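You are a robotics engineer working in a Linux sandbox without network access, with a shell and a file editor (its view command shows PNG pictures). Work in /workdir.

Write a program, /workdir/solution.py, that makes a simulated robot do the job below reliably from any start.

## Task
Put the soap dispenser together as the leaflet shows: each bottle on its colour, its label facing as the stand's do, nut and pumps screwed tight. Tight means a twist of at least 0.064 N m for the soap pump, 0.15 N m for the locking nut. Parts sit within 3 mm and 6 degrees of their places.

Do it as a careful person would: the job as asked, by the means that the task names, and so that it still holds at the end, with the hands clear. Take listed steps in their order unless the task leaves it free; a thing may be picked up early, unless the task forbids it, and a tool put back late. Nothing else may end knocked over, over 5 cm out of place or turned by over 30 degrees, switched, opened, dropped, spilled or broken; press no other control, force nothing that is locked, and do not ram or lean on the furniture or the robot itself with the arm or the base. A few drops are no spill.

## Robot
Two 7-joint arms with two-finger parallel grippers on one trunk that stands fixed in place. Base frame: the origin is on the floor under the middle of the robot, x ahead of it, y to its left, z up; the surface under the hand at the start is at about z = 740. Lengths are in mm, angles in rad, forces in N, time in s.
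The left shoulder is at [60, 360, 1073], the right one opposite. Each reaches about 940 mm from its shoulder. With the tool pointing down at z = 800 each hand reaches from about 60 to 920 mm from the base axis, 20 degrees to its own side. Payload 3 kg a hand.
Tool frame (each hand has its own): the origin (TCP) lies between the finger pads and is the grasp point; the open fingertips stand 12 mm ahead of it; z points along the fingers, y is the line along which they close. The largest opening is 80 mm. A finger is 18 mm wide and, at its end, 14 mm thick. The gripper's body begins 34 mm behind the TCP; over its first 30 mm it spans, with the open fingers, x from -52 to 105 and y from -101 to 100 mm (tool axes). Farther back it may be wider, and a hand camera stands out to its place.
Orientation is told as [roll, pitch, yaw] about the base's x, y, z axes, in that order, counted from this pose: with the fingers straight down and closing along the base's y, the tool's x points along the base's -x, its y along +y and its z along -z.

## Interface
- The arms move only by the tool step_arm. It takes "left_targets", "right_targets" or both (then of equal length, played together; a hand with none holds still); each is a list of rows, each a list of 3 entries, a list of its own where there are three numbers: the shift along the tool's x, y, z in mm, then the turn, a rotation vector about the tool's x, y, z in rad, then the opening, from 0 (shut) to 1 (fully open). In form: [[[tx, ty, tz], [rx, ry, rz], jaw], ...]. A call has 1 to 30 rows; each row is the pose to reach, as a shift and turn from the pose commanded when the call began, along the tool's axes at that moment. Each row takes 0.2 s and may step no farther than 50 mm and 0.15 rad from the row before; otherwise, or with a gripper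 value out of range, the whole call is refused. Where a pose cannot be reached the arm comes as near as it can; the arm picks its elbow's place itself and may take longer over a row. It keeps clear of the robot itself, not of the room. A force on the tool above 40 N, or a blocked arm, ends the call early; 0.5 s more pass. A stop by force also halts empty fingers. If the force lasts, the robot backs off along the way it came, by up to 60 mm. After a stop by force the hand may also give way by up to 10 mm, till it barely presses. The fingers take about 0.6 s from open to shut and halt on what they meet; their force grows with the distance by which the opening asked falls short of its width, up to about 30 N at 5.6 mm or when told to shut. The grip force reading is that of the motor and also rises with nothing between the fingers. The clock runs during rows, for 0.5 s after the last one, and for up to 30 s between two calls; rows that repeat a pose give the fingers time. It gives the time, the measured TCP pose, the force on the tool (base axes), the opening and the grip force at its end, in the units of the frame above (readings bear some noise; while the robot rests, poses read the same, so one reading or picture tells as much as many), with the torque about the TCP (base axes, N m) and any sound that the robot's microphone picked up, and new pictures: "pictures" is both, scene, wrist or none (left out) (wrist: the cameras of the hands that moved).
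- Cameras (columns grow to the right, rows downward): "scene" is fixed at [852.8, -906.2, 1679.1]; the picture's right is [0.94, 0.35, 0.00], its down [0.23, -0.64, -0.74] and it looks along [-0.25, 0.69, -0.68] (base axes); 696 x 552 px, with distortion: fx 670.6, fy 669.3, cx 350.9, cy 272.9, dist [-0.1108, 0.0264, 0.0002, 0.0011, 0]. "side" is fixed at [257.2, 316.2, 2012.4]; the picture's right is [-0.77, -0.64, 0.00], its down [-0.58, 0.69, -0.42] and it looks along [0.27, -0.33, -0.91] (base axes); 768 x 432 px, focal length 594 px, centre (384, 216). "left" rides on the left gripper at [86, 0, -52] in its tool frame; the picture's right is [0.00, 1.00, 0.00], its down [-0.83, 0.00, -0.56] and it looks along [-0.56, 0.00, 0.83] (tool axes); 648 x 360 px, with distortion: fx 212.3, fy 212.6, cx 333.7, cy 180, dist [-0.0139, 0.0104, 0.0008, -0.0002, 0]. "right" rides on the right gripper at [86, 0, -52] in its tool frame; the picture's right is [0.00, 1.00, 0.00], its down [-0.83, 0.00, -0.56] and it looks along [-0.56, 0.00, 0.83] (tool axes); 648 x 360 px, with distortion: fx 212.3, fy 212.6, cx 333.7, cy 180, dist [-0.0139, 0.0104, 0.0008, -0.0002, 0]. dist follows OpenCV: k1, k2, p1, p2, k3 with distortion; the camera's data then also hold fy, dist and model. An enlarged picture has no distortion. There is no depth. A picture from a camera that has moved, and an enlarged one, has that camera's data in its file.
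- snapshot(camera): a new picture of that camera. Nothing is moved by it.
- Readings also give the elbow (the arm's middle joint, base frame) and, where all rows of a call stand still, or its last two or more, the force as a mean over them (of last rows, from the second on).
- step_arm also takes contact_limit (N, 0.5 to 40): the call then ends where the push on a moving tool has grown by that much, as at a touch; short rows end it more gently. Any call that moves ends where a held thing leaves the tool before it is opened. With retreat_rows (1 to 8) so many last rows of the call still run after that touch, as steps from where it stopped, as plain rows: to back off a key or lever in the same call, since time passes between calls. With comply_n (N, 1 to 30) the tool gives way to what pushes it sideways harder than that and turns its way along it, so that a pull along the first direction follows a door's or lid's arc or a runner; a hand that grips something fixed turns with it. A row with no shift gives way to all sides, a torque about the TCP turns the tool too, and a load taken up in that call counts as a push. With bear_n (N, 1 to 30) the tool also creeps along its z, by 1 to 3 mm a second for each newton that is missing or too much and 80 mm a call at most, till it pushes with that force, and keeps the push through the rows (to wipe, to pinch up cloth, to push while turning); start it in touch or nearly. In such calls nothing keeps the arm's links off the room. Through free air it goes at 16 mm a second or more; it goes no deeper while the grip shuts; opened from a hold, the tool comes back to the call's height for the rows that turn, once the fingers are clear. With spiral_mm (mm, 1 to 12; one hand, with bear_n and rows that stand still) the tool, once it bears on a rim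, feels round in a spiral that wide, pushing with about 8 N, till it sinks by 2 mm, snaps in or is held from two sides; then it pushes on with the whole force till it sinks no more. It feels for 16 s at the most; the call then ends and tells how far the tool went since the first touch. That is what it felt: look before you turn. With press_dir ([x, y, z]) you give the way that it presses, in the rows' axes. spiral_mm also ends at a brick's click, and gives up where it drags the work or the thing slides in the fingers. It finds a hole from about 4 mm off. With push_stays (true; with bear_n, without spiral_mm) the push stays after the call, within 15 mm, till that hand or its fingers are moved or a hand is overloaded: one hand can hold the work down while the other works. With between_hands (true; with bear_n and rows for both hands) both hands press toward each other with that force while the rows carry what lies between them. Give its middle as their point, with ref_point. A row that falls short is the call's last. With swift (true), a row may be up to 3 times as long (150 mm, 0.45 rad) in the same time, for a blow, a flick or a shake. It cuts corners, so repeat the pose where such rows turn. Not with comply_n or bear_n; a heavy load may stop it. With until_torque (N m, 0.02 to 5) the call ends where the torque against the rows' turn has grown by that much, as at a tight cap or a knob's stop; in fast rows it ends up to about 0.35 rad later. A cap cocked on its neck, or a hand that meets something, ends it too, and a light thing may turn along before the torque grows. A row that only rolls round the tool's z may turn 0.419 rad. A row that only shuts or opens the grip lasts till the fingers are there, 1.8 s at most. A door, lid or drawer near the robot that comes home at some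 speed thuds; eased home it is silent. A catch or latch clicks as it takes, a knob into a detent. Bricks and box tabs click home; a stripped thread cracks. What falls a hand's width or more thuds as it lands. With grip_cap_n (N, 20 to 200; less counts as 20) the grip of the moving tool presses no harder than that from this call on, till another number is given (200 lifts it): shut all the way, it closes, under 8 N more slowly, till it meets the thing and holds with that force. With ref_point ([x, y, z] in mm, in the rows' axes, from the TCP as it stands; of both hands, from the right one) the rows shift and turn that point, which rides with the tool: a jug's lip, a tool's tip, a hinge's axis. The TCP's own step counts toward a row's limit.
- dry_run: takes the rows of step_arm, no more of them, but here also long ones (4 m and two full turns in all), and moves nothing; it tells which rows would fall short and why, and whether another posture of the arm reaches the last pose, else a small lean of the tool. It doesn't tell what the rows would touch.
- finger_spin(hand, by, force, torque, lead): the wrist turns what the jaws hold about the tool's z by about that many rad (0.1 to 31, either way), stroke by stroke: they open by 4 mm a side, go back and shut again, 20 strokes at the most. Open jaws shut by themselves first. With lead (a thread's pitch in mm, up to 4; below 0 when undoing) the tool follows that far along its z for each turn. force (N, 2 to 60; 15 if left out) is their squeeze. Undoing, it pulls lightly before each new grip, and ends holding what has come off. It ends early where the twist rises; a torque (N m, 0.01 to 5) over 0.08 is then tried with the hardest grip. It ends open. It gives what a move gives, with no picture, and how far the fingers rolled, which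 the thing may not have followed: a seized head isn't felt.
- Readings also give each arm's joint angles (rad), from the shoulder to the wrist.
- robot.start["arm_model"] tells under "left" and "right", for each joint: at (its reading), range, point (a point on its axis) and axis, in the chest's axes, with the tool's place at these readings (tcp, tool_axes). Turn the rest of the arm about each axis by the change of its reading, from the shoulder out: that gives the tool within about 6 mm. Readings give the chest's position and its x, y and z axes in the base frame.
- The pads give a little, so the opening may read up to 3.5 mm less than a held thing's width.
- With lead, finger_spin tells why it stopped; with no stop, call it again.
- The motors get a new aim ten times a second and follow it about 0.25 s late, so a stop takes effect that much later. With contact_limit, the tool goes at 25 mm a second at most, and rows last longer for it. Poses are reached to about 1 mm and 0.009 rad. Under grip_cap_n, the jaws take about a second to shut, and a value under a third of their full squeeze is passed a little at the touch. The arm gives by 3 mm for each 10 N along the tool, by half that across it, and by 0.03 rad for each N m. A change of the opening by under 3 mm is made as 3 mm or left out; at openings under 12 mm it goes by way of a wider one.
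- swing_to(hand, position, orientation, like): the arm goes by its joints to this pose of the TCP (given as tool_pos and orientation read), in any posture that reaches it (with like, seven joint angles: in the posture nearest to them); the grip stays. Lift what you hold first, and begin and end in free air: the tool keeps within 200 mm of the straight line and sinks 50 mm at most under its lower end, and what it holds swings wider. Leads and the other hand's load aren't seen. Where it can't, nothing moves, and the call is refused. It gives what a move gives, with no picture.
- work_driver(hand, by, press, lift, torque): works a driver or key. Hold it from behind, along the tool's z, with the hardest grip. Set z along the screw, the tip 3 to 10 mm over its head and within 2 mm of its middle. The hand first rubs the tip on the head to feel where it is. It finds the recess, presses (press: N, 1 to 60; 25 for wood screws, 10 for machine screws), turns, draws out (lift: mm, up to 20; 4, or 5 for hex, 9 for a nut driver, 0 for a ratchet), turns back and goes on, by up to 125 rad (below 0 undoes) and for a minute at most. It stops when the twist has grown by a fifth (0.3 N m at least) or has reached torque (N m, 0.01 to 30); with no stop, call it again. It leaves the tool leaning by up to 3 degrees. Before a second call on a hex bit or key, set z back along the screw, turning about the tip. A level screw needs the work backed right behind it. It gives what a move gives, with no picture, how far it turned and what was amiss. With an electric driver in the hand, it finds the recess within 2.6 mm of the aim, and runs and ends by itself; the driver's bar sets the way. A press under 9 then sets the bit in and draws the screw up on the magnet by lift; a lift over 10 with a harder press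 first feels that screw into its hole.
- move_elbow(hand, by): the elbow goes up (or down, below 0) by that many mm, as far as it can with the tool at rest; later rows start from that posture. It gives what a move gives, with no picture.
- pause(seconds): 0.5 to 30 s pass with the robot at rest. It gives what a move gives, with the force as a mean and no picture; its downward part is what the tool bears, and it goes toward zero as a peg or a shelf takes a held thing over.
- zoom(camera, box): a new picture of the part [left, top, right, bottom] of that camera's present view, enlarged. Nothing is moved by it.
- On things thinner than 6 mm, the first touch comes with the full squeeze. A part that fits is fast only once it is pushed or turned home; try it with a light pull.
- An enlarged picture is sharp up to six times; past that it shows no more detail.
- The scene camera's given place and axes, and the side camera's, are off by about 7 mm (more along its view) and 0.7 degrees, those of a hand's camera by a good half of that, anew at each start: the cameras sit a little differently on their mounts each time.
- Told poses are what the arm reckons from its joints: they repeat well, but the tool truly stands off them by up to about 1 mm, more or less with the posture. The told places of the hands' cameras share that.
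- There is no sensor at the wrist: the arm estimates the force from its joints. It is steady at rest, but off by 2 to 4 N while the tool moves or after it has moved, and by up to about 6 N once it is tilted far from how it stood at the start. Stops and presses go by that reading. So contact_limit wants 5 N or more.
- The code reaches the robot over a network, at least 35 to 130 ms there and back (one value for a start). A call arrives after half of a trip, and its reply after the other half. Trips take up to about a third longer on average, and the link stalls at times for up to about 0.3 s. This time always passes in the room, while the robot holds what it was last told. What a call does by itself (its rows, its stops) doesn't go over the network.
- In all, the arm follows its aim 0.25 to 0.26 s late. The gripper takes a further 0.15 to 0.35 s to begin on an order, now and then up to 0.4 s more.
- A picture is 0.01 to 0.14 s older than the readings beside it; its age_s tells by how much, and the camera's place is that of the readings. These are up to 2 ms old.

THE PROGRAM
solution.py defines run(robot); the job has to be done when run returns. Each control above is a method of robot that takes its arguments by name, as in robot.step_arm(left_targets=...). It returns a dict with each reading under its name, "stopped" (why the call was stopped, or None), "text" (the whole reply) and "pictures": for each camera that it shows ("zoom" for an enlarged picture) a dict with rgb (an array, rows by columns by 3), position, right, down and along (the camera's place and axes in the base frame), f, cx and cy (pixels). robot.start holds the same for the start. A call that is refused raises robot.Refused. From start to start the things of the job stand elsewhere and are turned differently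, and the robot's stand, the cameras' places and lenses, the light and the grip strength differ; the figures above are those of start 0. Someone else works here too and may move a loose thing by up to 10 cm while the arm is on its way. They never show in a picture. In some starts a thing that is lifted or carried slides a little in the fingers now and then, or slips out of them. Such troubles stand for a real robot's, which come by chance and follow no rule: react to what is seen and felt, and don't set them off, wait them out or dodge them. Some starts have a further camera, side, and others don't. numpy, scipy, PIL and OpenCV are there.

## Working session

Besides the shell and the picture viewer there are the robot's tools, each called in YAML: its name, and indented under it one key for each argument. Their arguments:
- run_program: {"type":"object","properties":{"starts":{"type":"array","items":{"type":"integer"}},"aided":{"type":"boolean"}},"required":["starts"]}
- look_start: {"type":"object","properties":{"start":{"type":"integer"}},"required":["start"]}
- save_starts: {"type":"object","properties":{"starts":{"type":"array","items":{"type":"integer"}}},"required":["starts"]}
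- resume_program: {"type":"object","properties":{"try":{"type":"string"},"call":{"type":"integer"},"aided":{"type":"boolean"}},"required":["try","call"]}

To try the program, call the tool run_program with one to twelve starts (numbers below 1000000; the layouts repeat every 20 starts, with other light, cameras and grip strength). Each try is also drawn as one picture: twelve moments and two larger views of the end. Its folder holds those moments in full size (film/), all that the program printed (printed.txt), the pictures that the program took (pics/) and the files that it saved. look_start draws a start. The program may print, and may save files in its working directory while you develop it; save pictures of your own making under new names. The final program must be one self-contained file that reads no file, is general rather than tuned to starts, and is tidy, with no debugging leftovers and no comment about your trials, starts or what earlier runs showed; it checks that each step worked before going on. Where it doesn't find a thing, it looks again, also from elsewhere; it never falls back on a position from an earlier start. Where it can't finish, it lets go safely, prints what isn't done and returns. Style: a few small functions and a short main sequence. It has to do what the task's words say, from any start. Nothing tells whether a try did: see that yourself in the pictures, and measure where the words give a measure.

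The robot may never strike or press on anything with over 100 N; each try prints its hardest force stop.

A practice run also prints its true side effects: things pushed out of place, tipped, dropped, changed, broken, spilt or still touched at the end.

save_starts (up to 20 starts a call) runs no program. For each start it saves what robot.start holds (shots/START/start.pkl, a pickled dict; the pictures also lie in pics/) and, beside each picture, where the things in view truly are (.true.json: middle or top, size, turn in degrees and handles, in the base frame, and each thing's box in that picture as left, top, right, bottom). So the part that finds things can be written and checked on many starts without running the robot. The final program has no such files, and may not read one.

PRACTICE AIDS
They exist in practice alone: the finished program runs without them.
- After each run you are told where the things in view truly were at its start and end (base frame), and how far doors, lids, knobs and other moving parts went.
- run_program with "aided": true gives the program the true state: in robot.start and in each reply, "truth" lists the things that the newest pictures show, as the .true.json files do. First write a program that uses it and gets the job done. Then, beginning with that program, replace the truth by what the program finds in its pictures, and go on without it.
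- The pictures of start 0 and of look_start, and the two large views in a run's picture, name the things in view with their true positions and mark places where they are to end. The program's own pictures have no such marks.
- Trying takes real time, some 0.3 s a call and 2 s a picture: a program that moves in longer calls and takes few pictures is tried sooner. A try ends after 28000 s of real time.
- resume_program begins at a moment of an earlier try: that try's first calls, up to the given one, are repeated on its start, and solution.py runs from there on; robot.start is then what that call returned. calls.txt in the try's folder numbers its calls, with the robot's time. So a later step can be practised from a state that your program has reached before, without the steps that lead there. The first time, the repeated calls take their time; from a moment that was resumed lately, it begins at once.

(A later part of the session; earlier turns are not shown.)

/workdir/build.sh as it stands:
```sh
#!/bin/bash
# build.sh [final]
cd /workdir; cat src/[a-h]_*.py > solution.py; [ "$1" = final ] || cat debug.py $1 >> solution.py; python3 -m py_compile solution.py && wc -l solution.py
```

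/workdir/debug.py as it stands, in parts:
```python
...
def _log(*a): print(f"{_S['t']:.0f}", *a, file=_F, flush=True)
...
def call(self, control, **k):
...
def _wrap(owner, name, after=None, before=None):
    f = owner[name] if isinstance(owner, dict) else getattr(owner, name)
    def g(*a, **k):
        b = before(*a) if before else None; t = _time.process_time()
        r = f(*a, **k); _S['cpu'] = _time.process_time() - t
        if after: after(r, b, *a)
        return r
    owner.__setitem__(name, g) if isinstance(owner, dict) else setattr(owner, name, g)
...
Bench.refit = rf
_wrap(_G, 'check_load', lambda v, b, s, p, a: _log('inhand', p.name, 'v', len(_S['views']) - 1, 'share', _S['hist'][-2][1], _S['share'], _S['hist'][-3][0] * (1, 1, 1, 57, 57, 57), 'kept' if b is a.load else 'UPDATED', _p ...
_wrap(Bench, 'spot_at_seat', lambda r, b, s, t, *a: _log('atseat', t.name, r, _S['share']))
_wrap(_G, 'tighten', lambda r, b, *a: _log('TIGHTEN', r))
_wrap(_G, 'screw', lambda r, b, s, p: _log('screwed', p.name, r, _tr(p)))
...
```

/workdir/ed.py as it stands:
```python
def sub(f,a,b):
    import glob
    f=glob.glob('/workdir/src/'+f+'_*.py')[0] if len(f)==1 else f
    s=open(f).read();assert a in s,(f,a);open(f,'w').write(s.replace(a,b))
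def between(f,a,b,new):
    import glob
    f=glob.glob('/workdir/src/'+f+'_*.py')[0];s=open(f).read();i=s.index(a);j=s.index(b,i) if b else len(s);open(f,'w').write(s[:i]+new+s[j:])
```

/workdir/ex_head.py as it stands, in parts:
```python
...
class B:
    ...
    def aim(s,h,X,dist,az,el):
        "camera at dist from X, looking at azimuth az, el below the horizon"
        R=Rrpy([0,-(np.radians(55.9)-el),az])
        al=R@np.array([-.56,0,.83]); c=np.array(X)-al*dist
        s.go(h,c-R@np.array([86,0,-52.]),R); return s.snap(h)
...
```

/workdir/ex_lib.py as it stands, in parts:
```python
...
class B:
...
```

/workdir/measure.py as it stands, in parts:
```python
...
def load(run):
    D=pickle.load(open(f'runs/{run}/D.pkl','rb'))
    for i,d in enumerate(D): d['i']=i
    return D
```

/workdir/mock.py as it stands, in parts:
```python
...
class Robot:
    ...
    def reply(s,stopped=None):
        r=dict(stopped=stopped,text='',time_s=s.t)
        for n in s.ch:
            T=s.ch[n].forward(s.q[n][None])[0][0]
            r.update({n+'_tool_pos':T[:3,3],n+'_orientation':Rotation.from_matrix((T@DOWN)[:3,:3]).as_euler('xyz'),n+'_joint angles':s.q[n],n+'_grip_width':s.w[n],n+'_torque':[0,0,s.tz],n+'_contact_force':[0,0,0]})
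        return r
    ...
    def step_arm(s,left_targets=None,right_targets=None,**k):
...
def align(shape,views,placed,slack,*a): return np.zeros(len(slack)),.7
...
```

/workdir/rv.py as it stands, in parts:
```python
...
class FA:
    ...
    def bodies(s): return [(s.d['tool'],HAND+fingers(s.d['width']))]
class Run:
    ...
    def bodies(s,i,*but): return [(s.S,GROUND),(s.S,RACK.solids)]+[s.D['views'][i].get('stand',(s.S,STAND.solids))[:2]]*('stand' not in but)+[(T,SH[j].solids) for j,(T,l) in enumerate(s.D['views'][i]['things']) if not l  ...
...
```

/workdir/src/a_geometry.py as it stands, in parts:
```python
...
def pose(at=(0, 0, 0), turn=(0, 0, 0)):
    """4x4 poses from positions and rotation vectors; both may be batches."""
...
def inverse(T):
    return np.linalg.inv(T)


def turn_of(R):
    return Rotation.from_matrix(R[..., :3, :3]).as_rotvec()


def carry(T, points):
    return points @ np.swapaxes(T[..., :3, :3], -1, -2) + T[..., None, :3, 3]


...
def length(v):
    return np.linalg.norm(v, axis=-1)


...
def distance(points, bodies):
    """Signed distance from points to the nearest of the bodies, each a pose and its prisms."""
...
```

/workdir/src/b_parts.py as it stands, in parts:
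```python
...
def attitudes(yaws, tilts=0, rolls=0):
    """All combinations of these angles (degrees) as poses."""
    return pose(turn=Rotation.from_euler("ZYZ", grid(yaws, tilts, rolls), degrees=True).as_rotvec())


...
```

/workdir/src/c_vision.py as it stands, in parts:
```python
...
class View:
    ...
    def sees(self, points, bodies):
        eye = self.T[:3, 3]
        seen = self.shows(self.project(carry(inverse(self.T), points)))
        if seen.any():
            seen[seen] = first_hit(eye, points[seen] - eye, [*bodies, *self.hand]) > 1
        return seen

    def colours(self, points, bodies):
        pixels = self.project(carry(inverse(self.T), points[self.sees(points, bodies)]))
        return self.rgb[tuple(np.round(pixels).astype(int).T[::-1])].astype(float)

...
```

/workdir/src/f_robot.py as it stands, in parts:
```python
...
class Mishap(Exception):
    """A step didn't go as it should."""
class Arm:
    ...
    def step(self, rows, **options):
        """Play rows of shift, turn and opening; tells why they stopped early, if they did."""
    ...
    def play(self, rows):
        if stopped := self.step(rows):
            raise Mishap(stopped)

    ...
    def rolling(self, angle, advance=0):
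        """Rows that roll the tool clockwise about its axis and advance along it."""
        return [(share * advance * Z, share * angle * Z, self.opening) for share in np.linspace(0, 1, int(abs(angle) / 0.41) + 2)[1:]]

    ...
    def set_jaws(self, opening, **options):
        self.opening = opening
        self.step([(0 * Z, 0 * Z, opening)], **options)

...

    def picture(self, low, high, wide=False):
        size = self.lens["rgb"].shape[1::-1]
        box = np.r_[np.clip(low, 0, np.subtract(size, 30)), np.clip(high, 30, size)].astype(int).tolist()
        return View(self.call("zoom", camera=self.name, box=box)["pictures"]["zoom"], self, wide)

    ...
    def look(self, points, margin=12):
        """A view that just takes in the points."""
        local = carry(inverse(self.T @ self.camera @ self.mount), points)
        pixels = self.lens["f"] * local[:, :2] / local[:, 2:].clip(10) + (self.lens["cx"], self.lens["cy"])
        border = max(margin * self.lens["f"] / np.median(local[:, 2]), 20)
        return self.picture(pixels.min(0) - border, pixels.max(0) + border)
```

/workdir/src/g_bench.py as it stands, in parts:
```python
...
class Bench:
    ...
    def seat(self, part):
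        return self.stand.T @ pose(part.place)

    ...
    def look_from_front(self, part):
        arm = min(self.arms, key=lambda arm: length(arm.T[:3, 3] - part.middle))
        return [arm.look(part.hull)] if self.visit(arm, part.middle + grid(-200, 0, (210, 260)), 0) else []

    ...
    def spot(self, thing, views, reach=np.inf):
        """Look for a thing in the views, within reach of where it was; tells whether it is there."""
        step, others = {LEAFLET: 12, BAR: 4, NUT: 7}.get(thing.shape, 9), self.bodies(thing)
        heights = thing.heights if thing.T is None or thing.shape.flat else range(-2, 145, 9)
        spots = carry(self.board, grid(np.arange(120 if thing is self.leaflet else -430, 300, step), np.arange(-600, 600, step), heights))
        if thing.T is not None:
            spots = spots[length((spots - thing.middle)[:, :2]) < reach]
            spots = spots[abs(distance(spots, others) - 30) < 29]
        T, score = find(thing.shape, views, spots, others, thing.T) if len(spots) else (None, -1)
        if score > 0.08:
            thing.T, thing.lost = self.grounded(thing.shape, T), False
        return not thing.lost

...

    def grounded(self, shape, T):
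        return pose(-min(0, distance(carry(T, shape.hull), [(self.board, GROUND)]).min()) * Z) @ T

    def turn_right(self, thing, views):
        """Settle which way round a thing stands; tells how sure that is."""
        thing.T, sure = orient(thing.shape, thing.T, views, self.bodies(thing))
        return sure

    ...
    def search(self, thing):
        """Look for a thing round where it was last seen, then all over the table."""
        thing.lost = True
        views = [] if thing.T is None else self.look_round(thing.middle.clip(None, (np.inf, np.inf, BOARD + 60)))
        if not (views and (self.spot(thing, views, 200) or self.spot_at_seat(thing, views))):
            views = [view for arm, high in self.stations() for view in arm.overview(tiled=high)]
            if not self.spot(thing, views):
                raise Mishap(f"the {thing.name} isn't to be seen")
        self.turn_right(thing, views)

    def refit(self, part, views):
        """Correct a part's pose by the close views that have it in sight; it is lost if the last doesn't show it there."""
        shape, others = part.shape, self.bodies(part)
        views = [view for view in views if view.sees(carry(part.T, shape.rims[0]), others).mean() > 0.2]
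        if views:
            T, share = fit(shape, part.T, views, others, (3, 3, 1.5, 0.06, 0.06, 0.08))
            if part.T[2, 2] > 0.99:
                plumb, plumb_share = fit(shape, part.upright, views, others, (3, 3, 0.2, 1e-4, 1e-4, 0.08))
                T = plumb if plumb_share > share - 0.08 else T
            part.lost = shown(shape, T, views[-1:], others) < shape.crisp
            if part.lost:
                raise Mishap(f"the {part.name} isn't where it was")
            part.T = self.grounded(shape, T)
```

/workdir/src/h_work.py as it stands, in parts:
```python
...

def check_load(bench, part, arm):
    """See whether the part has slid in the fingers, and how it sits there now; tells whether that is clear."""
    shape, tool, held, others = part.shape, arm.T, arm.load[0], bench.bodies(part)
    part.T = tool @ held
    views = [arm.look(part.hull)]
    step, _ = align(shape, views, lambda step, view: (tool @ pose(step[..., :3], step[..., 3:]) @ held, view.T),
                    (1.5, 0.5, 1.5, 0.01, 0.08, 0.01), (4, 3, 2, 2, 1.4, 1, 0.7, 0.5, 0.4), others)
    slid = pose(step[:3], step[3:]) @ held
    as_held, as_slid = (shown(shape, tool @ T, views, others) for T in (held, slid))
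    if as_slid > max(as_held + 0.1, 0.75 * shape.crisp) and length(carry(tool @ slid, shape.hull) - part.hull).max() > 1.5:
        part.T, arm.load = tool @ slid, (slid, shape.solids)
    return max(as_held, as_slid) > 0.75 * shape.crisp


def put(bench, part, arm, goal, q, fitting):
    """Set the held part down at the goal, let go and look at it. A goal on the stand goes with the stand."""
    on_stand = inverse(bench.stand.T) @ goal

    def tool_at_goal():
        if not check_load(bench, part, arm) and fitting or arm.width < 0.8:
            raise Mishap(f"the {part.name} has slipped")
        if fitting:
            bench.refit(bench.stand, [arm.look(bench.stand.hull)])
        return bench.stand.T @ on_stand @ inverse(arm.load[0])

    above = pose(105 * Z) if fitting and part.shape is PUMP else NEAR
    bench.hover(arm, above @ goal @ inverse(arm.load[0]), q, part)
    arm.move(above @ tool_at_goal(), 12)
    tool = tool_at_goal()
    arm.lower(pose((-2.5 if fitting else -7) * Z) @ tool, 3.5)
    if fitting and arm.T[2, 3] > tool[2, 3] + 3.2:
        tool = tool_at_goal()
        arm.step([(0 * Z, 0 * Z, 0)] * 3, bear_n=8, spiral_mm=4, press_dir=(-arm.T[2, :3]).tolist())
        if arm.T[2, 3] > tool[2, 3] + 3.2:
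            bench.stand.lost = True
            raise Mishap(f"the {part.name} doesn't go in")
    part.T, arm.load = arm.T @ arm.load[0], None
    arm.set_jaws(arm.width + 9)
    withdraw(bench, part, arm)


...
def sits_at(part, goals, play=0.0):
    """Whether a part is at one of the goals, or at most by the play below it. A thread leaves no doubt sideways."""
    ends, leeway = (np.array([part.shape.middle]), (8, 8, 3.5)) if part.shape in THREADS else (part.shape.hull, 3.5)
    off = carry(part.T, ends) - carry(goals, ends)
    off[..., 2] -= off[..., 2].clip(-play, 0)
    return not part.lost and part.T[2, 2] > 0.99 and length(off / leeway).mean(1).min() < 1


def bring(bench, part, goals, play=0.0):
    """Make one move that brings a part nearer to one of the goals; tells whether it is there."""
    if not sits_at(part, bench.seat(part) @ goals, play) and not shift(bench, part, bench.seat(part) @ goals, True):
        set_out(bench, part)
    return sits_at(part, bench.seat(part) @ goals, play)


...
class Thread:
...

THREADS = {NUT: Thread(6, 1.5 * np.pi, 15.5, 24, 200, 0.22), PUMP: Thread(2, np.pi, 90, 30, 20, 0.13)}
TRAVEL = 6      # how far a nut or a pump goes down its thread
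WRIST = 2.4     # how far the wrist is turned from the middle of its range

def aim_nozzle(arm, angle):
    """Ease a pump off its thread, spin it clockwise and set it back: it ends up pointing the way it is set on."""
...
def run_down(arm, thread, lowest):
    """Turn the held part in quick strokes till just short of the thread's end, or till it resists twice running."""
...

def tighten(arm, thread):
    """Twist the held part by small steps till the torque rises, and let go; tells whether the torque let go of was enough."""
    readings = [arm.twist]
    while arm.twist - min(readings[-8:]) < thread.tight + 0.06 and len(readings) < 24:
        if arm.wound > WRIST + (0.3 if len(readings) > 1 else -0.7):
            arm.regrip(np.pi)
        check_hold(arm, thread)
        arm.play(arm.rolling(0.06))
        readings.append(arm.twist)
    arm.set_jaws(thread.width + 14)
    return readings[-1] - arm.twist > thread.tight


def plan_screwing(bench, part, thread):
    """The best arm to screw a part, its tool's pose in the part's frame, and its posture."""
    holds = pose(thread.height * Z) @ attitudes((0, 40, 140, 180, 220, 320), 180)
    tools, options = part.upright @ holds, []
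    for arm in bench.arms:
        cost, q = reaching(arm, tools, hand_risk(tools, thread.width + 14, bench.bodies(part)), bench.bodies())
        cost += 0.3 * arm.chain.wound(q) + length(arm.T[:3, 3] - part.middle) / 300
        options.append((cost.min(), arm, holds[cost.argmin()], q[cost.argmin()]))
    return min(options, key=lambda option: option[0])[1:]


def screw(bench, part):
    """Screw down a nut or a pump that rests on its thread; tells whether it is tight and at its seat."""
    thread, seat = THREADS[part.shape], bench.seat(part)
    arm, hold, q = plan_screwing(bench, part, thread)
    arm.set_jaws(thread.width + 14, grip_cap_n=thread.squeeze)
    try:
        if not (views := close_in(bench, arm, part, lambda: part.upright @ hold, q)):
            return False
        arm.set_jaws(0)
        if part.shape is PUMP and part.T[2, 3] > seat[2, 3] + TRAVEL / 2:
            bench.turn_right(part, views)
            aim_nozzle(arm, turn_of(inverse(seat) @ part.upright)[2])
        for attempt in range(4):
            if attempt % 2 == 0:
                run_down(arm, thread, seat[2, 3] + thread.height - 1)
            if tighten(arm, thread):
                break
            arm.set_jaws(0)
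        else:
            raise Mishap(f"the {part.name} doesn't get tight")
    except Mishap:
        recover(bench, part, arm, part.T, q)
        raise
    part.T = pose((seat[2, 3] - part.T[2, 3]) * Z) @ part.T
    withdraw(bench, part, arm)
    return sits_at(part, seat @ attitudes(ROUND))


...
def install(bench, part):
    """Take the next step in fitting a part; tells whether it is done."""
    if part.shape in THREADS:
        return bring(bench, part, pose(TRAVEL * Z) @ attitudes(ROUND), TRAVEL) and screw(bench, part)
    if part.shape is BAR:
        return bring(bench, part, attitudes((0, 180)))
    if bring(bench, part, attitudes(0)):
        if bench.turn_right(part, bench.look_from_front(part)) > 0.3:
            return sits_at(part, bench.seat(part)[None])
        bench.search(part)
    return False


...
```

```bash
cd /workdir && cat ex_lib.py - > solution.py <<'E'
def run(robot):
    h='left';b=B(robot)
    def yaw():
        t=[t for t in robot.snapshot(camera=h)['truth'] if 'nut' in t['name']];print('YAW',t and t[0]['yaw'])
    def st(rows,**k): return robot.step_arm(left_targets=rows,**k)
    def spin(**k):
        r=robot.finger_spin(hand=h,**k);print(k,r['time_s'],r['left_tool_pos'][2],r['left_orientation'][2],r['fingers rolled'],r['strokes'],r['stopped'] and r['stopped'][-40:],end=' ');yaw()
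    o=38/80;N=[0,0,0]
    st([[N,N,o]])
    spin(by=2,force=60,torque=.35)
    spin(by=-.6,force=60)
    st([[[0,0,3.3],N,o]])
    spin(by=2,force=15,torque=.35)
    spin(by=2,force=30,torque=.35)
    spin(by=2,force=60,torque=.35)
    spin(by=-.6,force=60)
    spin(by=2,force=60,torque=.35)
    spin(by=2,force=60,torque=.35)
E
```

```text
(no output)
```

resume_program:
  try: "021_start21"
  call: 638
  aided: true

```text
start 21: the program ran to its end; ended at 956 s after 18 calls; force stops 0; side effects: none; picture: runs/024_start21/film.png
truly, at the start (base frame, mm): yellow dispenser bottle middle [754.0, 143.0, 811.0], turned 128.0 degrees; blue dispenser bottle middle [696.0, 482.0, 761.0], turned -168.0 degrees; green dispenser bottle middle [875.0, 344.0, 763.0], turned -107.0 degrees; locking bar middle [535.0, 110.0, 758.0], turned -90.0 degrees; soap pump middle [762.0, -188.0, 764.0], turned -160.0 degrees; soap pump middle [617.0, -182.0, 764.0], turned -119.0 degrees; soap pump middle [400.0, -48.0, 753.0], turned 35.0 degrees; locking nut middle [482.0, -172.0, 759.0], turned -168.0 degrees; dispenser stand middle [655.0, 110.0, 813.0], turned -90.0 degrees; dispenser work board middle [625.0, 110.0, 784.0], turned -90.0 degrees; soap dispenser leaflet middle [895.0, 110.0, 873.0], turned -90.0 degrees
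truly, at the end (base frame, mm): yellow dispenser bottle middle [655.0, 172.0, 821.0], turned -90.0 degrees; blue dispenser bottle middle [655.0, 110.0, 821.0], turned -89.0 degrees; green dispenser bottle middle [654.0, 48.0, 821.0], turned -89.0 degrees; locking bar middle [655.0, 110.0, 857.0], turned -90.0 degrees; soap pump middle [761.0, -188.0, 764.0], turned -161.0 degrees; soap pump middle [617.0, -182.0, 764.0], turned -120.0 degrees; soap pump middle [400.0, -48.0, 753.0], turned 35.0 degrees; locking nut middle [654.0, -8.0, 873.0], turned -147.0 degrees; dispenser work board middle [625.0, 110.0, 784.0], turned -90.0 degrees; dispenser stand middle [655.0, 110.0, 813.0], turned -90.0 degrees; soap dispenser leaflet middle [895.0, 110.0, 873.0], turned -90.0 degrees
{'by': 2, 'force': 60, 'torque': 0.35} 863.9 881.1 -1.182 2.007 2 None YAW -139.0
{'by': -0.6, 'force': 60} 876.8 881.2 -1.068 -0.14 2 , or the strokes slip, at about 0.25 N m YAW -139.0
{'by': 2, 'force': 15, 'torque': 0.35} 890.1 878.1 -1.398 0.192 2 t the wrist rose to the torque asked for YAW -146.0
{'by': 2, 'force': 30, 'torque': 0.35} 902.0 878.1 -1.442 0.017 2 t the wrist rose to the torque asked for YAW -147.0
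{'by': 2, 'force': 60, 'torque': 0.35} 917.2 878.3 -2.215 0.75 2 t the wrist rose to the torque asked for YAW -147.0
{'by': -0.6, 'force': 60} 930.1 878.4 -2.089 -0.14 2 , or the strokes slip, at about 0.37 N m YAW -142.0
{'by': 2, 'force': 60, 'torque': 0.35} 943.0 878.3 -2.202 0.017 2 t the wrist rose to the torque asked for YAW -147.0
{'by': 2, 'force': 60, 'torque': 0.35} 955.7 878.2 -2.248 0.017 2 t the wrist rose to the torque asked for YAW -147.0
```

```bash
cd /workdir
cat > e.py <<'E'
from ed import *
sub('c','''    def colours(self, points, bodies):''','''    def has_in_sight(self, shape, T, others):
        return self.sees(carry(T, shape.rims[0]), [(T, shape.solids), *others]).mean() > 0.12

    def colours(self, points, bodies):''')
sub('g','''        views = [view for view in views if view.sees(carry(part.T, shape.rims[0]), others).mean() > 0.2]''','''        views = [view for view in views if view.has_in_sight(shape, part.T, others)]''')
sub('g','''T = plumb if plumb_share > share - 0.08 else T''','''T = plumb if plumb_share > share - 0.08 or part is self.stand else T''')
sub('g','''            part.T = self.grounded(shape, T)
''','''            part.T = self.grounded(part, T)
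''')
sub('g','''self.grounded(thing.shape, T), False''','''self.grounded(thing, T), False''')
sub('g','''    def grounded(self, shape, T):
        return pose(-min(0, distance(carry(T, shape.hull), [(self.board, GROUND)]).min()) * Z) @ T
''','''    def grounded(self, thing, T):
        """A pose raised out of the ground; the stand's is set right on it."""
        gap = distance(carry(T, thing.shape.hull), [(self.board, GROUND)]).min()
        return pose(-gap * Z) @ T if gap < 0 or thing is self.stand else T
''')
sub('g','''        """Look for a thing round where it was last seen, then all over the table."""''','''        """Look for a thing round where it was last seen, then all over the table; tells how sure its way round is."""''')
sub('g','''                raise Mishap(f"the {thing.name} isn't to be seen")
        self.turn_right(thing, views)''','''                raise Mishap(f"the {thing.name} isn't to be seen")
        return self.turn_right(thing, views)''')
between('h','def check_load','def put(','''def check_load(bench, part, arm):
    """See how the part sits in the fingers now; tells whether it can still be there."""
    shape, tool, held, others = part.shape, arm.T, arm.load[0], bench.bodies(part)
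    part.T = tool @ held
    view = arm.look(part.hull)
    if not view.has_in_sight(shape, part.T, others):
        return True

    def slid(step):
        return pose(step[..., :3], step[..., 3:]) @ held

    (small, small_share), (wide, wide_share) = (
        align(shape, [view], lambda step, view: (tool @ slid(step), view.T), slack, spreads, others) for slack, spreads in (
            ((0.7, 0.5, 0.7, 0.003, 0.003, 0.003), (1, 0.7, 0.5, 0.4, 0.4)),
            ((1.5, 0.5, 1.5, 0.01, 0.08, 0.01), (4, 3, 2, 2, 1.4, 1, 0.7, 0.5, 0.4, 0.4))))
    now, clear = slid(wide if wide_share > small_share + 0.04 else small), max(small_share, wide_share) > 0.8 * shape.crisp
    if clear and length(carry(tool @ now, shape.hull) - part.hull).max() > 1.5:
        part.T, arm.load = tool @ now, (now, shape.solids)
    return clear


''')
sub('h','''    if bring(bench, part, attitudes(0)):
        if bench.turn_right(part, bench.look_from_front(part)) > 0.3:
            return sits_at(part, bench.seat(part)[None])
        bench.search(part)
    return False
''','''    return (bring(bench, part, attitudes(0))
            and (bench.turn_right(part, bench.look_from_front(part)) > 0.3 or bench.search(part) > 0.3)
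            and sits_at(part, bench.seat(part)[None]))
''')
sub('f','''    def picture(self, low''','''    def spin(self, by, torque):
        """Turn what the jaws hold, stroke by stroke, and let go; tells whether the twist rose to that torque."""
        stopped = self.call("finger_spin", hand=self.name, by=by, torque=torque)["stopped"]
        self.aim, self.opening = self.T, self.width
        return "torque asked" in (stopped or "")

    def picture(self, low''')
sub('h','''THREADS = {NUT: Thread(6, 1.5 * np.pi, 15.5, 24, 200, 0.22), PUMP: Thread(2, np.pi, 90, 30, 20, 0.13)}''','''THREADS = {NUT: Thread(6, 1.5 * np.pi, 13.3, 24, 200, 0.35), PUMP: Thread(2, np.pi, 89.5, 30, 20, 0.12)}''')
sub('h','''WRIST = 2.4 ''','''OVERTURN = 0.33     # how far past its whole turns a pump ends up
WRIST = 2.4 ''')
sub('h','''def tighten(arm, thread):
    """Twist the held part by small steps till the torque rises, and let go; tells whether the torque let go of was enough."""
    readings = [arm.twist]
    while arm.twist - min(readings[-8:]) < thread.tight + 0.06 and''','''def tighten_nut(arm, thread, lowest):
    """Take the nut as deep as the bar allows and twist it home; tells whether it got tight."""
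    arm.set_jaws(thread.width + 10)
    arm.play(arm.rolling(min(0, -arm.wound), arm.aim[2, 3] - lowest))
    return arm.spin(np.pi, thread.tight)


def tighten_pump(arm, thread):
    """Twist the pump by small steps till the torque rises, and let go; tells whether the torque let go of was enough."""
    readings = [arm.twist]
    while arm.twist - min(readings[-8:]) < thread.tight + 0.07 and''')
sub('h','''            aim_nozzle(arm, turn_of(inverse(seat) @ part.upright)[2])
        for attempt in range(4):
            if attempt % 2 == 0:
                run_down(arm, thread, seat[2, 3] + thread.height - 1)
            if tighten(arm, thread):
                break
            arm.set_jaws(0)
        else:
            raise Mishap(f"the {part.name} doesn't get tight")
''','''            aim_nozzle(arm, turn_of(inverse(seat) @ part.upright)[2] - OVERTURN)
        screw_home(arm, part, thread, seat[2, 3] + thread.height)
''')
sub('h','''def plan_screwing(''','''def screw_home(arm, part, thread, lowest):
    for attempt in range(4):
        if attempt % 2 == 0:
            run_down(arm, thread, lowest)
        if tighten_nut(arm, thread, lowest) if part.shape is NUT else tighten_pump(arm, thread):
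            return
        arm.set_jaws(0)
    raise Mishap(f"the {part.name} doesn't get tight")


def plan_screwing(''')
sub('debug.py',"""_wrap(_G, 'tighten', lambda r, b, *a: _log('TIGHTEN', r))""","""for _n in ('tighten_nut', 'tighten_pump'): _wrap(_G, _n, lambda r, b, *a: _log('TIGHTEN', r))""")
sub('debug.py',"""_S['hist'][-3][0] *""","""_S['hist'][-1][0] *""")
E
python3 e.py; cat mock.py stress.py t22.py
```

```text
"""kinematic mock: perfect perception, tests planning logic"""
import os
os.environ['OPENBLAS_NUM_THREADS']='1'
import time,sys,pickle,glob,traceback
for f in sorted(glob.glob('src/[a-h]_*.py')): exec(compile(open(f).read(),f,'exec'))
np.set_printoptions(suppress=True,linewidth=200,precision=1)
F=pickle.load(open('found.pkl','rb'));W={}
class Robot:
    class Refused(Exception): pass
    def __init__(s,k):
        s.start=pickle.load(open(f'shots/{k}/start.pkl','rb'));s.t=0
        s.ch={n:Chain(s.start['arm_model'][n],pose(s.start['chest position'])) for n in('left','right')}
        s.q={n:np.array(s.start[n+'_joint angles']) for n in s.ch};s.w={n:80 for n in s.ch};s.tz=0
    def reply(s,stopped=None):
        r=dict(stopped=stopped,text='',time_s=s.t)
        for n in s.ch:
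            T=s.ch[n].forward(s.q[n][None])[0][0]
            r.update({n+'_tool_pos':T[:3,3],n+'_orientation':Rotation.from_matrix((T@DOWN)[:3,:3]).as_euler('xyz'),n+'_joint angles':s.q[n],n+'_grip_width':s.w[n],n+'_torque':[0,0,s.tz],n+'_contact_force':[0,0,0]})
        return r
    def swing_to(s,hand,position,orientation,like):
        b=W['b'];a=b.arms[hand=='right']
        q,room=s.ch[hand].follow(np.array([like]),(pose(position,Rotation.from_euler('xyz',orientation).as_rotvec())@DOWN)[None],20)
        if room[0]<0: raise s.Refused('reach')
        T=s.ch[hand].forward(np.linspace(s.q[hand],q[0],30))[0];P=T[:,:3,3]
        r=risk(*a.balls(T),b.bodies(*[W.get('p')]*bool(a.load))+b.arms[hand=='left'].bodies()).max()
        u=unit(P[-1]-P[0]);dev=length(np.cross(P-P[0],u)).max();sink=min(P[0,2],P[-1,2])-P[:,2].min()
        if r>20 or dev>200 or sink>50: W['o']+=f' SWING(r{r:.0f},d{dev:.0f},s{sink:.0f})'
        s.q[hand]=q[0];s.t+=3;return s.reply()
    def step_arm(s,left_targets=None,right_targets=None,**k):
        n='left' if left_targets else 'right';rows=left_targets or right_targets;T0=s.ch[n].forward(s.q[n][None])[0][0];s.t+=.7
        assert len(rows)<=30
        if 'contact_limit' in k and s.w[n] and rows[0][2]==0: rows=rows[:-1] or rows
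        for sh,tu,j in rows:
            T=T0@pose(sh,tu);q,room=s.ch[n].follow(s.q[n][None],T[None],5);s.q[n]=q[0];s.t+=.2
            w=j*80 or W['w'];s.t+=1.*(w!=s.w[n]);s.w[n]=w
            if j: s.tz=0
            if len(rows)==1 and abs(tu[2]-.06)<1e-6: s.tz=.4
        if room[0]<-.01: W['o']+=f' SHORT({-room[0]*300:.0f})'
        return s.reply()
    def zoom(s,camera,box):
        W['pics']+=1;return dict(s.reply(),pictures={'zoom':s.start['pictures'][camera]})
def survey(s):
    W['b']=s;L=W['L'];s.board=L[0].copy();s.board[2,3]=BOARD;s.stand.T=s.board;s.stand.lost=False
    for t,T in zip(s.things[1:],L[1:]): t.T=s.grounded(t.shape,T);t.lost=False
    list(s.stations());return []
Bench.survey=survey
Evidence.at=lambda s,c,p:-abs(p[:,1]-W['b'].board[1,3]-PLACES[list(HUES).index(c)])
def align(shape,views,placed,slack,*a): return np.zeros(len(slack)),.7
def fit(shape,T,*a): return T,.7
def orient(shape,T,*a): return T,1
def spot(s,t,*a): W['o']+=' SEARCH'*t.lost;t.lost=False;return True
Bench.spot=spot
_take,_screw,_withdraw=take,screw,withdraw
def take(b,p,arm,g,*a):
    W.update(w=g.width,p=p);W['o']+=f' {p.name.replace("locking ","")[:2]}:{arm.name[0]}{g.width:.0f}/{np.degrees(np.arccos(-(p.T@g.taking)[2,2].clip(-1,1))):.0f}'+'*'*int(g.off[0]!=0);return _take(b,p,arm,g,*a)
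def screw(b,p):
    seat=b.seat(p)
    W.update(w=THREADS[p.shape].width,seat=seat[2,3]+THREADS[p.shape].height,end=seat);W['o']+='|';return _screw(b,p)
def withdraw(b,p,*a):
    p.T=W.pop('end') if 'end' in W else b.grounded(p.shape,p.T);return _withdraw(b,p,*a)
_mi=Mishap.__init__
def mi(s,*a): _mi(s,*a);W['o']+=f' MISHAP({a[0][:40]})'
Mishap.__init__=mi
def one(k):
    W.update(o=f'{k}',L=F[k%20],pics=0);r=Robot(k%20);t=time.time()
    if k>=20:
        rg=np.random.default_rng(k);W['L']=[pose([rg.choice([655,705,755])-F[k%20][0][0,3],rg.choice([-90,-40,10,60,110])-F[k%20][0][1,3],0])@T for T in F[k%20]];W['o']+=str(W['L'][0][:2,3])
    globals()['print']=lambda *a: W.update(o=W['o']+' '+a[0][:100]*('assembled' not in a[0]))
    try: run(r)
    except Exception: W['o']+=traceback.format_exc()[-700:]
    sys.stdout.write(W['o']+f' sim{r.t:.0f} pics{W["pics"]} cpu{time.time()-t:.0f}\n');sys.stdout.flush()
if __name__=='__main__':
    from multiprocessing import Pool
    Pool(2).map(one,[int(a) for a in sys.argv[1:]] or range(20),1)
import mock,sys
from mock import *
def one(k):
    rg=np.random.default_rng(k);L=F[k%20];W.update(o='',L=L,pics=0);r=Robot(k%20);b=Bench(r);b.take_stock()
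    n={'n':4,'b':rg.integers(0,3),'p':rg.integers(5,8),'r':3}[sys.argv[1]]
    for p in b.loose[:n]: p.T=b.seat(p);b.join(p)
    p=b.loose[0];a,c=p.middle,b.seat(p)[:3,3]
    while 1:
        at=a+(c-a)*rg.random()+rg.normal(0,60,3)
        tilt={'n':rg.choice([0,90,180,180]),'b':rg.choice([0,90,90]),'p':rg.choice([90]),'r':0}[sys.argv[1]]
        T=pose(at)@attitudes(rg.uniform(0,360),tilt,rg.choice([0,90,180,270]) if sys.argv[1]!='p' else rg.uniform(-120,120))[0]@pose(np.negative(p.shape.middle))
        H=carry(T,p.shape.hull);on=distance(H*(1,1,0)+745*Z,[(b.board,GROUND[1:])])
        if on.min()<1 and on.max()>0: continue
        T[2,3]+=(BOARD if on.max()<=0 else TABLE)-H[:,2].min()
        if distance(carry(T,balls(p.shape.solids)[:,:3]),b.bodies(p)[1:]).min()>4 and carry(T,p.shape.hull)[:,0].max()<b.leaflet.T[0,3] and distance(carry(T,p.shape.hull),b.bodies(p)[1:]).min()>1: break
    p.T=T;o=f'{k} t{tilt} {(p.middle-b.board[:3,3]).round().astype(int).tolist()} x{b.board[0,3]:.0f}';mock.screw=lambda *a:True
    try: persist(b,install,p,4);return None if len(W['o'])<45 else o+W['o']
    except Mishap: return o+W['o'].replace(' SEARCH','?').split(' MISHAP')[0][:60]+' FAIL'
if __name__=='__main__':
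    from multiprocessing import Pool
    K=range(int(sys.argv[2])) if len(sys.argv)==3 else map(int,sys.argv[3:])
    for o in Pool(2).map(one,K,1):
        if o: print(o)
from mock import *
W.update(o='',L=F[9],pics=0);b=Bench(Robot(9));b.take_stock();p=b.nut
p.T=pose((450,-200,757))@attitudes(0,180)[0];B=b.bodies(p)
G=resting_places(p,b.board,B,np.pi/2);pass
O=[g for g in grips(NUT,p.T) if (G[:,2,:3]@g.T[:3,2]).min()<-.25]
c,_=taking_costs(p,O,B,b.arms);c=c.min(0)
for i in np.argsort(c)[:400:19]:
    g=O[i];print(round(c[i],1),np.degrees(np.arccos(-(p.T@g.T)[2,2])).round(),np.degrees(np.arccos(-(G[0]@g.T)[2,2])).round(),hand_risk(G@g.T,33,B).min().round(1),end=' | ')
for s in (135,225):
  for g in side_grips(3,24,7.5,0,s):
    C,r=hand_balls((p.T@g.T)[None],np.array([33]));d=distance(C[0],[p.body])-r;e=distance(C[0],B[:1])-r
    print('\n',s,d.min(),HAND_BALLS[d.argmin()],e.min(),HAND_BALLS[e.argmin()])
```

```bash
cd /workdir && cat > e.py <<'E'
from ed import *
sub('mock.py','s.grounded(t.shape,T)','s.grounded(t,T)')
sub('mock.py','b.grounded(p.shape,p.T)','b.grounded(p,p.T)')
sub('mock.py','    def zoom(s,','''    def finger_spin(s,hand,by,torque): s.w[hand]=38;return s.reply('the twist at the wrist rose to the torque asked for')
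    def zoom(s,''')
E
python3 e.py; python3 mock.py 2 6 7 9 10 11; ./build.sh; python3 t22.py
```

```text
6 ye:r42/0 bl:r42/15 bl:r42/0 gr:l42/0 ba:r52/0 nu:l24/36| pu:r30/16| pu:r30/5| pu:r30/16|  sim611 pics89 cpu14
2 nu:l24/20 pu:r45/1 ye:l42/0 bl:l42/25 bl:l42/0 gr:l42/0 ba:l52/0 nu:r24/0| pu:l30/45| pu:r13/0 pu:r30/45| pu:r30/15|  sim751 pics107 cpu17
7 ye:l42/0 bl:l42/0 gr:l42/0 ba:l52/0 nu:l24/5| pu:l30/20| pu:l5/3 pu:r30/45| pu:r41/30 pu:r30/15|  sim643 pics95 cpu15
9 pu:l41/16 ye:r42/16 bl:l42/0 gr:l42/0 ba:l52/0 nu:l24/46| pu:l30/35| pu:r30/15| pu:l30/45|  sim611 pics89 cpu15
10 ye:l42/0 bl:l42/0 gr:l42/0 ba:r52/0 nu:l24/35| pu:r41/30 pu:r30/15| pu:r41/30 pu:r30/45| pu:r41/4 pu:r30/35|  sim667 pics101 cpu14
11 pu:l41/15 pu:r30/4* ye:l42/0 bl:l42/36 gr:l42/0 ba:l52/0 nu:r24/20| pu:l30/0 pu:l30/25| pu:r30/45| pu:l30/45|  sim714 pics101 cpu19
1567 solution.py
5.7 20.0 71.0 1506.3 | 221.7 45.0 69.0 1431.6 | inf 35.0 56.0 217.8 | inf 105.0 21.0 156.9 | inf 125.0 35.0 185.3 | inf 160.0 71.0 525.1 | inf 135.0 52.0 568.3 | inf 145.0 56.0 217.8 | inf 105.0 61.0 1241.8 | inf 115.0 50.0 843.7 | inf 75.0 47.0 768.2 | inf 145.0 60.0 704.8 | inf 145.0 66.0 1148.0 | inf 145.0 73.0 1510.4 | inf 135.0 45.0 1.4 | inf 125.0 38.0 223.5 | inf 65.0 50.0 843.7 | 
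 135 4.474133491516113 [ 0. -1. 11.  1.] -21.88067054748535 [105.  -9. -51.   3.]

 225 4.474133491516113 [ 0. -1. 11.  1.] 4.868064880371094 [ -8. -13.  11.   1.]
```

run_program:
  starts: [22,26,27,29,30,31]
  aided: true

```text
start 22: the program ran to its end; ended at 491 s after 325 calls; force stops 0; side effects: none; picture: runs/025_start22/film.png
truly, at the start (base frame, mm): yellow dispenser bottle middle [647.0, 180.0, 811.0], turned 117.0 degrees; blue dispenser bottle middle [776.0, 494.0, 761.0], turned 11.0 degrees; green dispenser bottle middle [837.0, 266.0, 811.0], turned 103.0 degrees; locking bar middle [631.0, -21.0, 758.0], turned -92.0 degrees; soap pump middle [748.0, -182.0, 753.0], turned -1.0 degrees; soap pump middle [750.0, -46.0, 764.0], turned 77.0 degrees; soap pump middle [819.0, -207.0, 753.0], turned -93.0 degrees; locking nut middle [827.0, 103.0, 759.0], turned -127.0 degrees; dispenser work board middle [725.0, 110.0, 784.0], turned -90.0 degrees; dispenser stand middle [755.0, 110.0, 813.0], turned -90.0 degrees
truly, at the end (base frame, mm): yellow dispenser bottle middle [756.0, 172.0, 821.0], turned -90.0 degrees; blue dispenser bottle middle [756.0, 110.0, 821.0], turned -90.0 degrees; green dispenser bottle middle [756.0, 48.0, 821.0], turned -90.0 degrees; locking bar middle [756.0, 111.0, 857.0], turned -90.0 degrees; soap pump middle [747.0, -182.0, 753.0], turned -1.0 degrees; soap pump middle [450.0, 176.0, 753.0], turned 78.0 degrees; soap pump middle [819.0, -207.0, 753.0], turned -93.0 degrees; locking nut middle [755.0, -8.0, 873.0], turned -51.0 degrees; dispenser work board middle [725.0, 110.0, 784.0], turned -90.0 degrees; dispenser stand middle [755.0, 110.0, 813.0], turned -90.0 degrees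; soap dispenser leaflet middle [1004.0, 120.0, 873.0], turned -90.0 degrees
k[self.name + '_targets'][-1][:2]))[:3, 3] if control == 'step_arm' else k['position']), 'F', self.read('contact_force'), 'Tz', self.read('torque')[2], 'w', self.width, 'g%.0f' % self.read('finger_force'), 'j7 %.1f' % self.joints[6], *extra)
                                                                                                                                                                                                                               ~^^^^^^^^^^^^
KeyError: 'position'

t 491.4 calls 325 mishaps 1

start 26: the program ran to its end; ended at 482 s after 359 calls; force stops 0; side effects: none; picture: runs/025_start26/film.png
truly, at the start (base frame, mm): yellow dispenser bottle middle [486.0, 229.0, 811.0], turned -170.0 degrees; blue dispenser bottle middle [382.0, 57.0, 761.0], turned 66.0 degrees; green dispenser bottle middle [753.0, 211.0, 811.0], turned -145.0 degrees; locking bar middle [535.0, 10.0, 758.0], turned -90.0 degrees; soap pump middle [724.0, -148.0, 764.0], turned 108.0 degrees; soap pump middle [575.0, -227.0, 812.0], turned -157.0 degrees; soap pump middle [464.0, -258.0, 764.0], turned 127.0 degrees; locking nut middle [464.0, -96.0, 754.0], turned -171.0 degrees; dispenser work board middle [625.0, 10.0, 784.0], turned -90.0 degrees; dispenser stand middle [655.0, 10.0, 813.0], turned -90.0 degrees
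truly, at the end (base frame, mm): yellow dispenser bottle middle [654.0, 73.0, 821.0], turned -90.0 degrees; blue dispenser bottle middle [654.0, 10.0, 821.0], turned -90.0 degrees; green dispenser bottle middle [654.0, -52.0, 821.0], turned -90.0 degrees; locking bar middle [655.0, 11.0, 857.0], turned -90.0 degrees; soap pump middle [723.0, -148.0, 764.0], turned 108.0 degrees; soap pump middle [646.0, -387.0, 753.0], turned -103.0 degrees; soap pump middle [463.0, -258.0, 764.0], turned 127.0 degrees; locking nut middle [654.0, -108.0, 873.0], turned -150.0 degrees; dispenser work board middle [625.0, 10.0, 784.0], turned -90.0 degrees; dispenser stand middle [654.0, 10.0, 813.0], turned -90.0 degrees; soap dispenser leaflet middle [895.0, 10.0, 873.0], turned -90.0 degrees
k[self.name + '_targets'][-1][:2]))[:3, 3] if control == 'step_arm' else k['position']), 'F', self.read('contact_force'), 'Tz', self.read('torque')[2], 'w', self.width, 'g%.0f' % self.read('finger_force'), 'j7 %.1f' % self.joints[6], *extra)
                                                                                                                                                                                                                               ~^^^^^^^^^^^^
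KeyError: 'position'

t 481.7 calls 359 mishaps 1

start 27: the program ran to its end; ended at 382 s after 263 calls; force stops 0; side effects: none; picture: runs/025_start27/film.png
truly, at the start (base frame, mm): yellow dispenser bottle middle [638.0, 361.0, 811.0], turned 51.0 degrees; blue dispenser bottle middle [815.0, 396.0, 811.0], turned -38.0 degrees; green dispenser bottle middle [526.0, 337.0, 811.0], turned 47.0 degrees; locking bar middle [585.0, 110.0, 758.0], turned -90.0 degrees; soap pump middle [772.0, -81.0, 812.0], turned 166.0 degrees; soap pump middle [489.0, 3.0, 752.0], turned 157.0 degrees; soap pump middle [747.0, -171.0, 764.0], turned -103.0 degrees; locking nut middle [790.0, 13.0, 759.0], turned -172.0 degrees; dispenser stand middle [705.0, 110.0, 813.0], turned -90.0 degrees; dispenser work board middle [675.0, 110.0, 784.0], turned -90.0 degrees
truly, at the end (base frame, mm): yellow dispenser bottle middle [706.0, 171.0, 821.0], turned -90.0 degrees; blue dispenser bottle middle [705.0, 109.0, 821.0], turned -90.0 degrees; green dispenser bottle middle [705.0, 47.0, 821.0], turned -90.0 degrees; locking bar middle [705.0, 110.0, 857.0], turned -90.0 degrees; soap pump middle [777.0, -29.0, 760.0], turned 174.0 degrees; soap pump middle [490.0, 3.0, 752.0], turned 157.0 degrees; soap pump middle [747.0, -171.0, 764.0], turned -104.0 degrees; locking nut middle [705.0, -8.0, 873.0], turned -133.0 degrees; dispenser work board middle [675.0, 110.0, 784.0], turned -90.0 degrees; dispenser stand middle [705.0, 110.0, 813.0], turned -90.0 degrees; soap dispenser leaflet middle [945.0, 110.0, 873.0], turned -90.0 degrees
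truly, parts that move: iron heat dial turns from 0 (shut) to 270 (open) degrees: 0 at the start, 0 to 0 on the way, 0 at the end
k[self.name + '_targets'][-1][:2]))[:3, 3] if control == 'step_arm' else k['position']), 'F', self.read('contact_force'), 'Tz', self.read('torque')[2], 'w', self.width, 'g%.0f' % self.read('finger_force'), 'j7 %.1f' % self.joints[6], *extra)
                                                                                                                                                                                                                               ~^^^^^^^^^^^^
KeyError: 'position'

t 382.0 calls 263 mishaps 1

start 29: the program ran to its end; ended at 442 s after 294 calls; force stops 0; side effects: none; picture: runs/025_start29/film.png
truly, at the start (base frame, mm): yellow dispenser bottle middle [388.0, 152.0, 761.0], turned 104.0 degrees; blue dispenser bottle middle [670.0, 309.0, 811.0], turned 50.0 degrees; green dispenser bottle middle [697.0, 239.0, 811.0], turned -30.0 degrees; locking bar middle [535.0, 60.0, 758.0], turned -90.0 degrees; soap pump middle [657.0, -334.0, 753.0], turned -105.0 degrees; soap pump middle [569.0, -330.0, 753.0], turned -112.0 degrees; soap pump middle [780.0, 121.0, 756.0], turned 7.0 degrees; locking nut middle [464.0, -166.0, 752.0], turned -84.0 degrees; dispenser work board middle [625.0, 60.0, 784.0], turned -90.0 degrees; dispenser stand middle [655.0, 60.0, 813.0], turned -90.0 degrees
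truly, at the end (base frame, mm): yellow dispenser bottle middle [655.0, 122.0, 821.0], turned -90.0 degrees; blue dispenser bottle middle [654.0, 60.0, 821.0], turned -90.0 degrees; green dispenser bottle middle [653.0, -1.0, 821.0], turned -90.0 degrees; locking bar middle [654.0, 60.0, 857.0], turned -90.0 degrees; soap pump middle [657.0, -334.0, 753.0], turned -105.0 degrees; soap pump middle [569.0, -330.0, 753.0], turned -112.0 degrees; soap pump middle [611.0, 510.0, 754.0], turned 74.0 degrees; locking nut middle [654.0, -58.0, 873.0], turned -25.0 degrees; dispenser work board middle [625.0, 60.0, 784.0], turned -90.0 degrees; dispenser stand middle [654.0, 60.0, 813.0], turned -90.0 degrees; soap dispenser leaflet middle [895.0, 60.0, 873.0], turned -90.0 degrees
truly, parts that move: iron heat dial turns from 0 (shut) to 270 (open) degrees: 0 at the start, 0 to 0 on the way, 0 at the end
k[self.name + '_targets'][-1][:2]))[:3, 3] if control == 'step_arm' else k['position']), 'F', self.read('contact_force'), 'Tz', self.read('torque')[2], 'w', self.width, 'g%.0f' % self.read('finger_force'), 'j7 %.1f' % self.joints[6], *extra)
                                                                                                                                                                                                                               ~^^^^^^^^^^^^
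KeyError: 'position'

t 442.1 calls 294 mishaps 1

start 30: the program ran to its end; ended at 389 s after 258 calls; force stops 0; side effects: none; picture: runs/025_start30/film.png
truly, at the start (base frame, mm): yellow dispenser bottle middle [506.0, 333.0, 811.0], turned -121.0 degrees; blue dispenser bottle middle [661.0, 337.0, 811.0], turned -161.0 degrees; green dispenser bottle middle [737.0, 321.0, 811.0], turned -154.0 degrees; locking bar middle [513.0, 106.0, 758.0], turned 75.0 degrees; soap pump middle [764.0, -231.0, 756.0], turned 94.0 degrees; soap pump middle [612.0, -215.0, 764.0], turned -110.0 degrees; soap pump middle [695.0, -197.0, 764.0], turned 77.0 degrees; locking nut middle [464.0, -140.0, 754.0], turned 136.0 degrees; dispenser stand middle [655.0, 60.0, 813.0], turned -90.0 degrees; dispenser work board middle [625.0, 60.0, 784.0], turned -90.0 degrees; soap dispenser leaflet middle [895.0, 60.0, 873.0], turned -90.0 degrees
truly, at the end (base frame, mm): yellow dispenser bottle middle [655.0, 121.0, 821.0], turned -90.0 degrees; blue dispenser bottle middle [654.0, 60.0, 821.0], turned -90.0 degrees; green dispenser bottle middle [654.0, -2.0, 821.0], turned -90.0 degrees; locking bar middle [654.0, 61.0, 857.0], turned 90.0 degrees; soap pump middle [763.0, -231.0, 754.0], turned 112.0 degrees; soap pump middle [612.0, -215.0, 764.0], turned -110.0 degrees; soap pump middle [695.0, -196.0, 764.0], turned 77.0 degrees; locking nut middle [654.0, -58.0, 873.0], turned 160.0 degrees; dispenser work board middle [625.0, 60.0, 784.0], turned -90.0 degrees; dispenser stand middle [654.0, 60.0, 813.0], turned -90.0 degrees; soap dispenser leaflet middle [895.0, 60.0, 873.0], turned -90.0 degrees; showerhead work board middle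 [785.0, -236.0, 540.0], turned -90.0 degrees
k[self.name + '_targets'][-1][:2]))[:3, 3] if control == 'step_arm' else k['position']), 'F', self.read('contact_force'), 'Tz', self.read('torque')[2], 'w', self.width, 'g%.0f' % self.read('finger_force'), 'j7 %.1f' % self.joints[6], *extra)
                                                                                                                                                                                                                               ~^^^^^^^^^^^^
KeyError: 'position'

t 388.9 calls 258 mishaps 1

start 31: the program ran to its end; ended at 468 s after 312 calls; force stops 1, the hardest at 44 N; side effects: none; picture: runs/025_start31/film.png
truly, at the start (base frame, mm): yellow dispenser bottle middle [592.0, 375.0, 811.0], turned -6.0 degrees; blue dispenser bottle middle [750.0, 497.0, 761.0], turned 139.0 degrees; green dispenser bottle middle [751.0, 237.0, 811.0], turned -96.0 degrees; locking bar middle [505.0, 136.0, 758.0], turned -113.0 degrees; soap pump middle [484.0, -29.0, 764.0], turned 44.0 degrees; soap pump middle [753.0, 59.0, 764.0], turned 163.0 degrees; soap pump middle [757.0, -80.0, 774.0], turned -4.0 degrees; locking nut middle [665.0, -149.0, 759.0], turned -154.0 degrees; dispenser stand middle [655.0, 110.0, 813.0], turned -90.0 degrees; dispenser work board middle [625.0, 110.0, 784.0], turned -90.0 degrees; soap dispenser leaflet middle [904.0, 45.0, 873.0], turned -90.0 degrees
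truly, at the end (base frame, mm): yellow dispenser bottle middle [655.0, 162.0, 821.0], turned -90.0 degrees; blue dispenser bottle middle [655.0, 101.0, 821.0], turned -90.0 degrees; green dispenser bottle middle [656.0, 38.0, 821.0], turned -90.0 degrees; locking bar middle [655.0, 101.0, 857.0], turned -90.0 degrees; soap pump middle [484.0, -28.0, 764.0], turned 43.0 degrees; soap pump middle [388.0, -213.0, 753.0], turned 103.0 degrees; soap pump middle [781.0, -208.0, 753.0], turned 161.0 degrees; locking nut middle [655.0, -18.0, 873.0], turned -112.0 degrees; dispenser work board middle [625.0, 110.0, 784.0], turned -90.0 degrees; dispenser stand middle [655.0, 100.0, 813.0], turned -90.0 degrees; soap dispenser leaflet middle [905.0, 45.0, 873.0], turned -90.0 degrees
truly, parts that move: iron heat dial turns from 0 (shut) to 270 (open) degrees: 0 at the start, 0 to 0 on the way, 0 at the end
k[self.name + '_targets'][-1][:2]))[:3, 3] if control == 'step_arm' else k['position']), 'F', self.read('contact_force'), 'Tz', self.read('torque')[2], 'w', self.width, 'g%.0f' % self.read('finger_force'), 'j7 %.1f' % self.joints[6], *extra)
                                                                                                                                                                                                                               ~^^^^^^^^^^^^
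KeyError: 'position'

t 468.1 calls 312 mishaps 1
```

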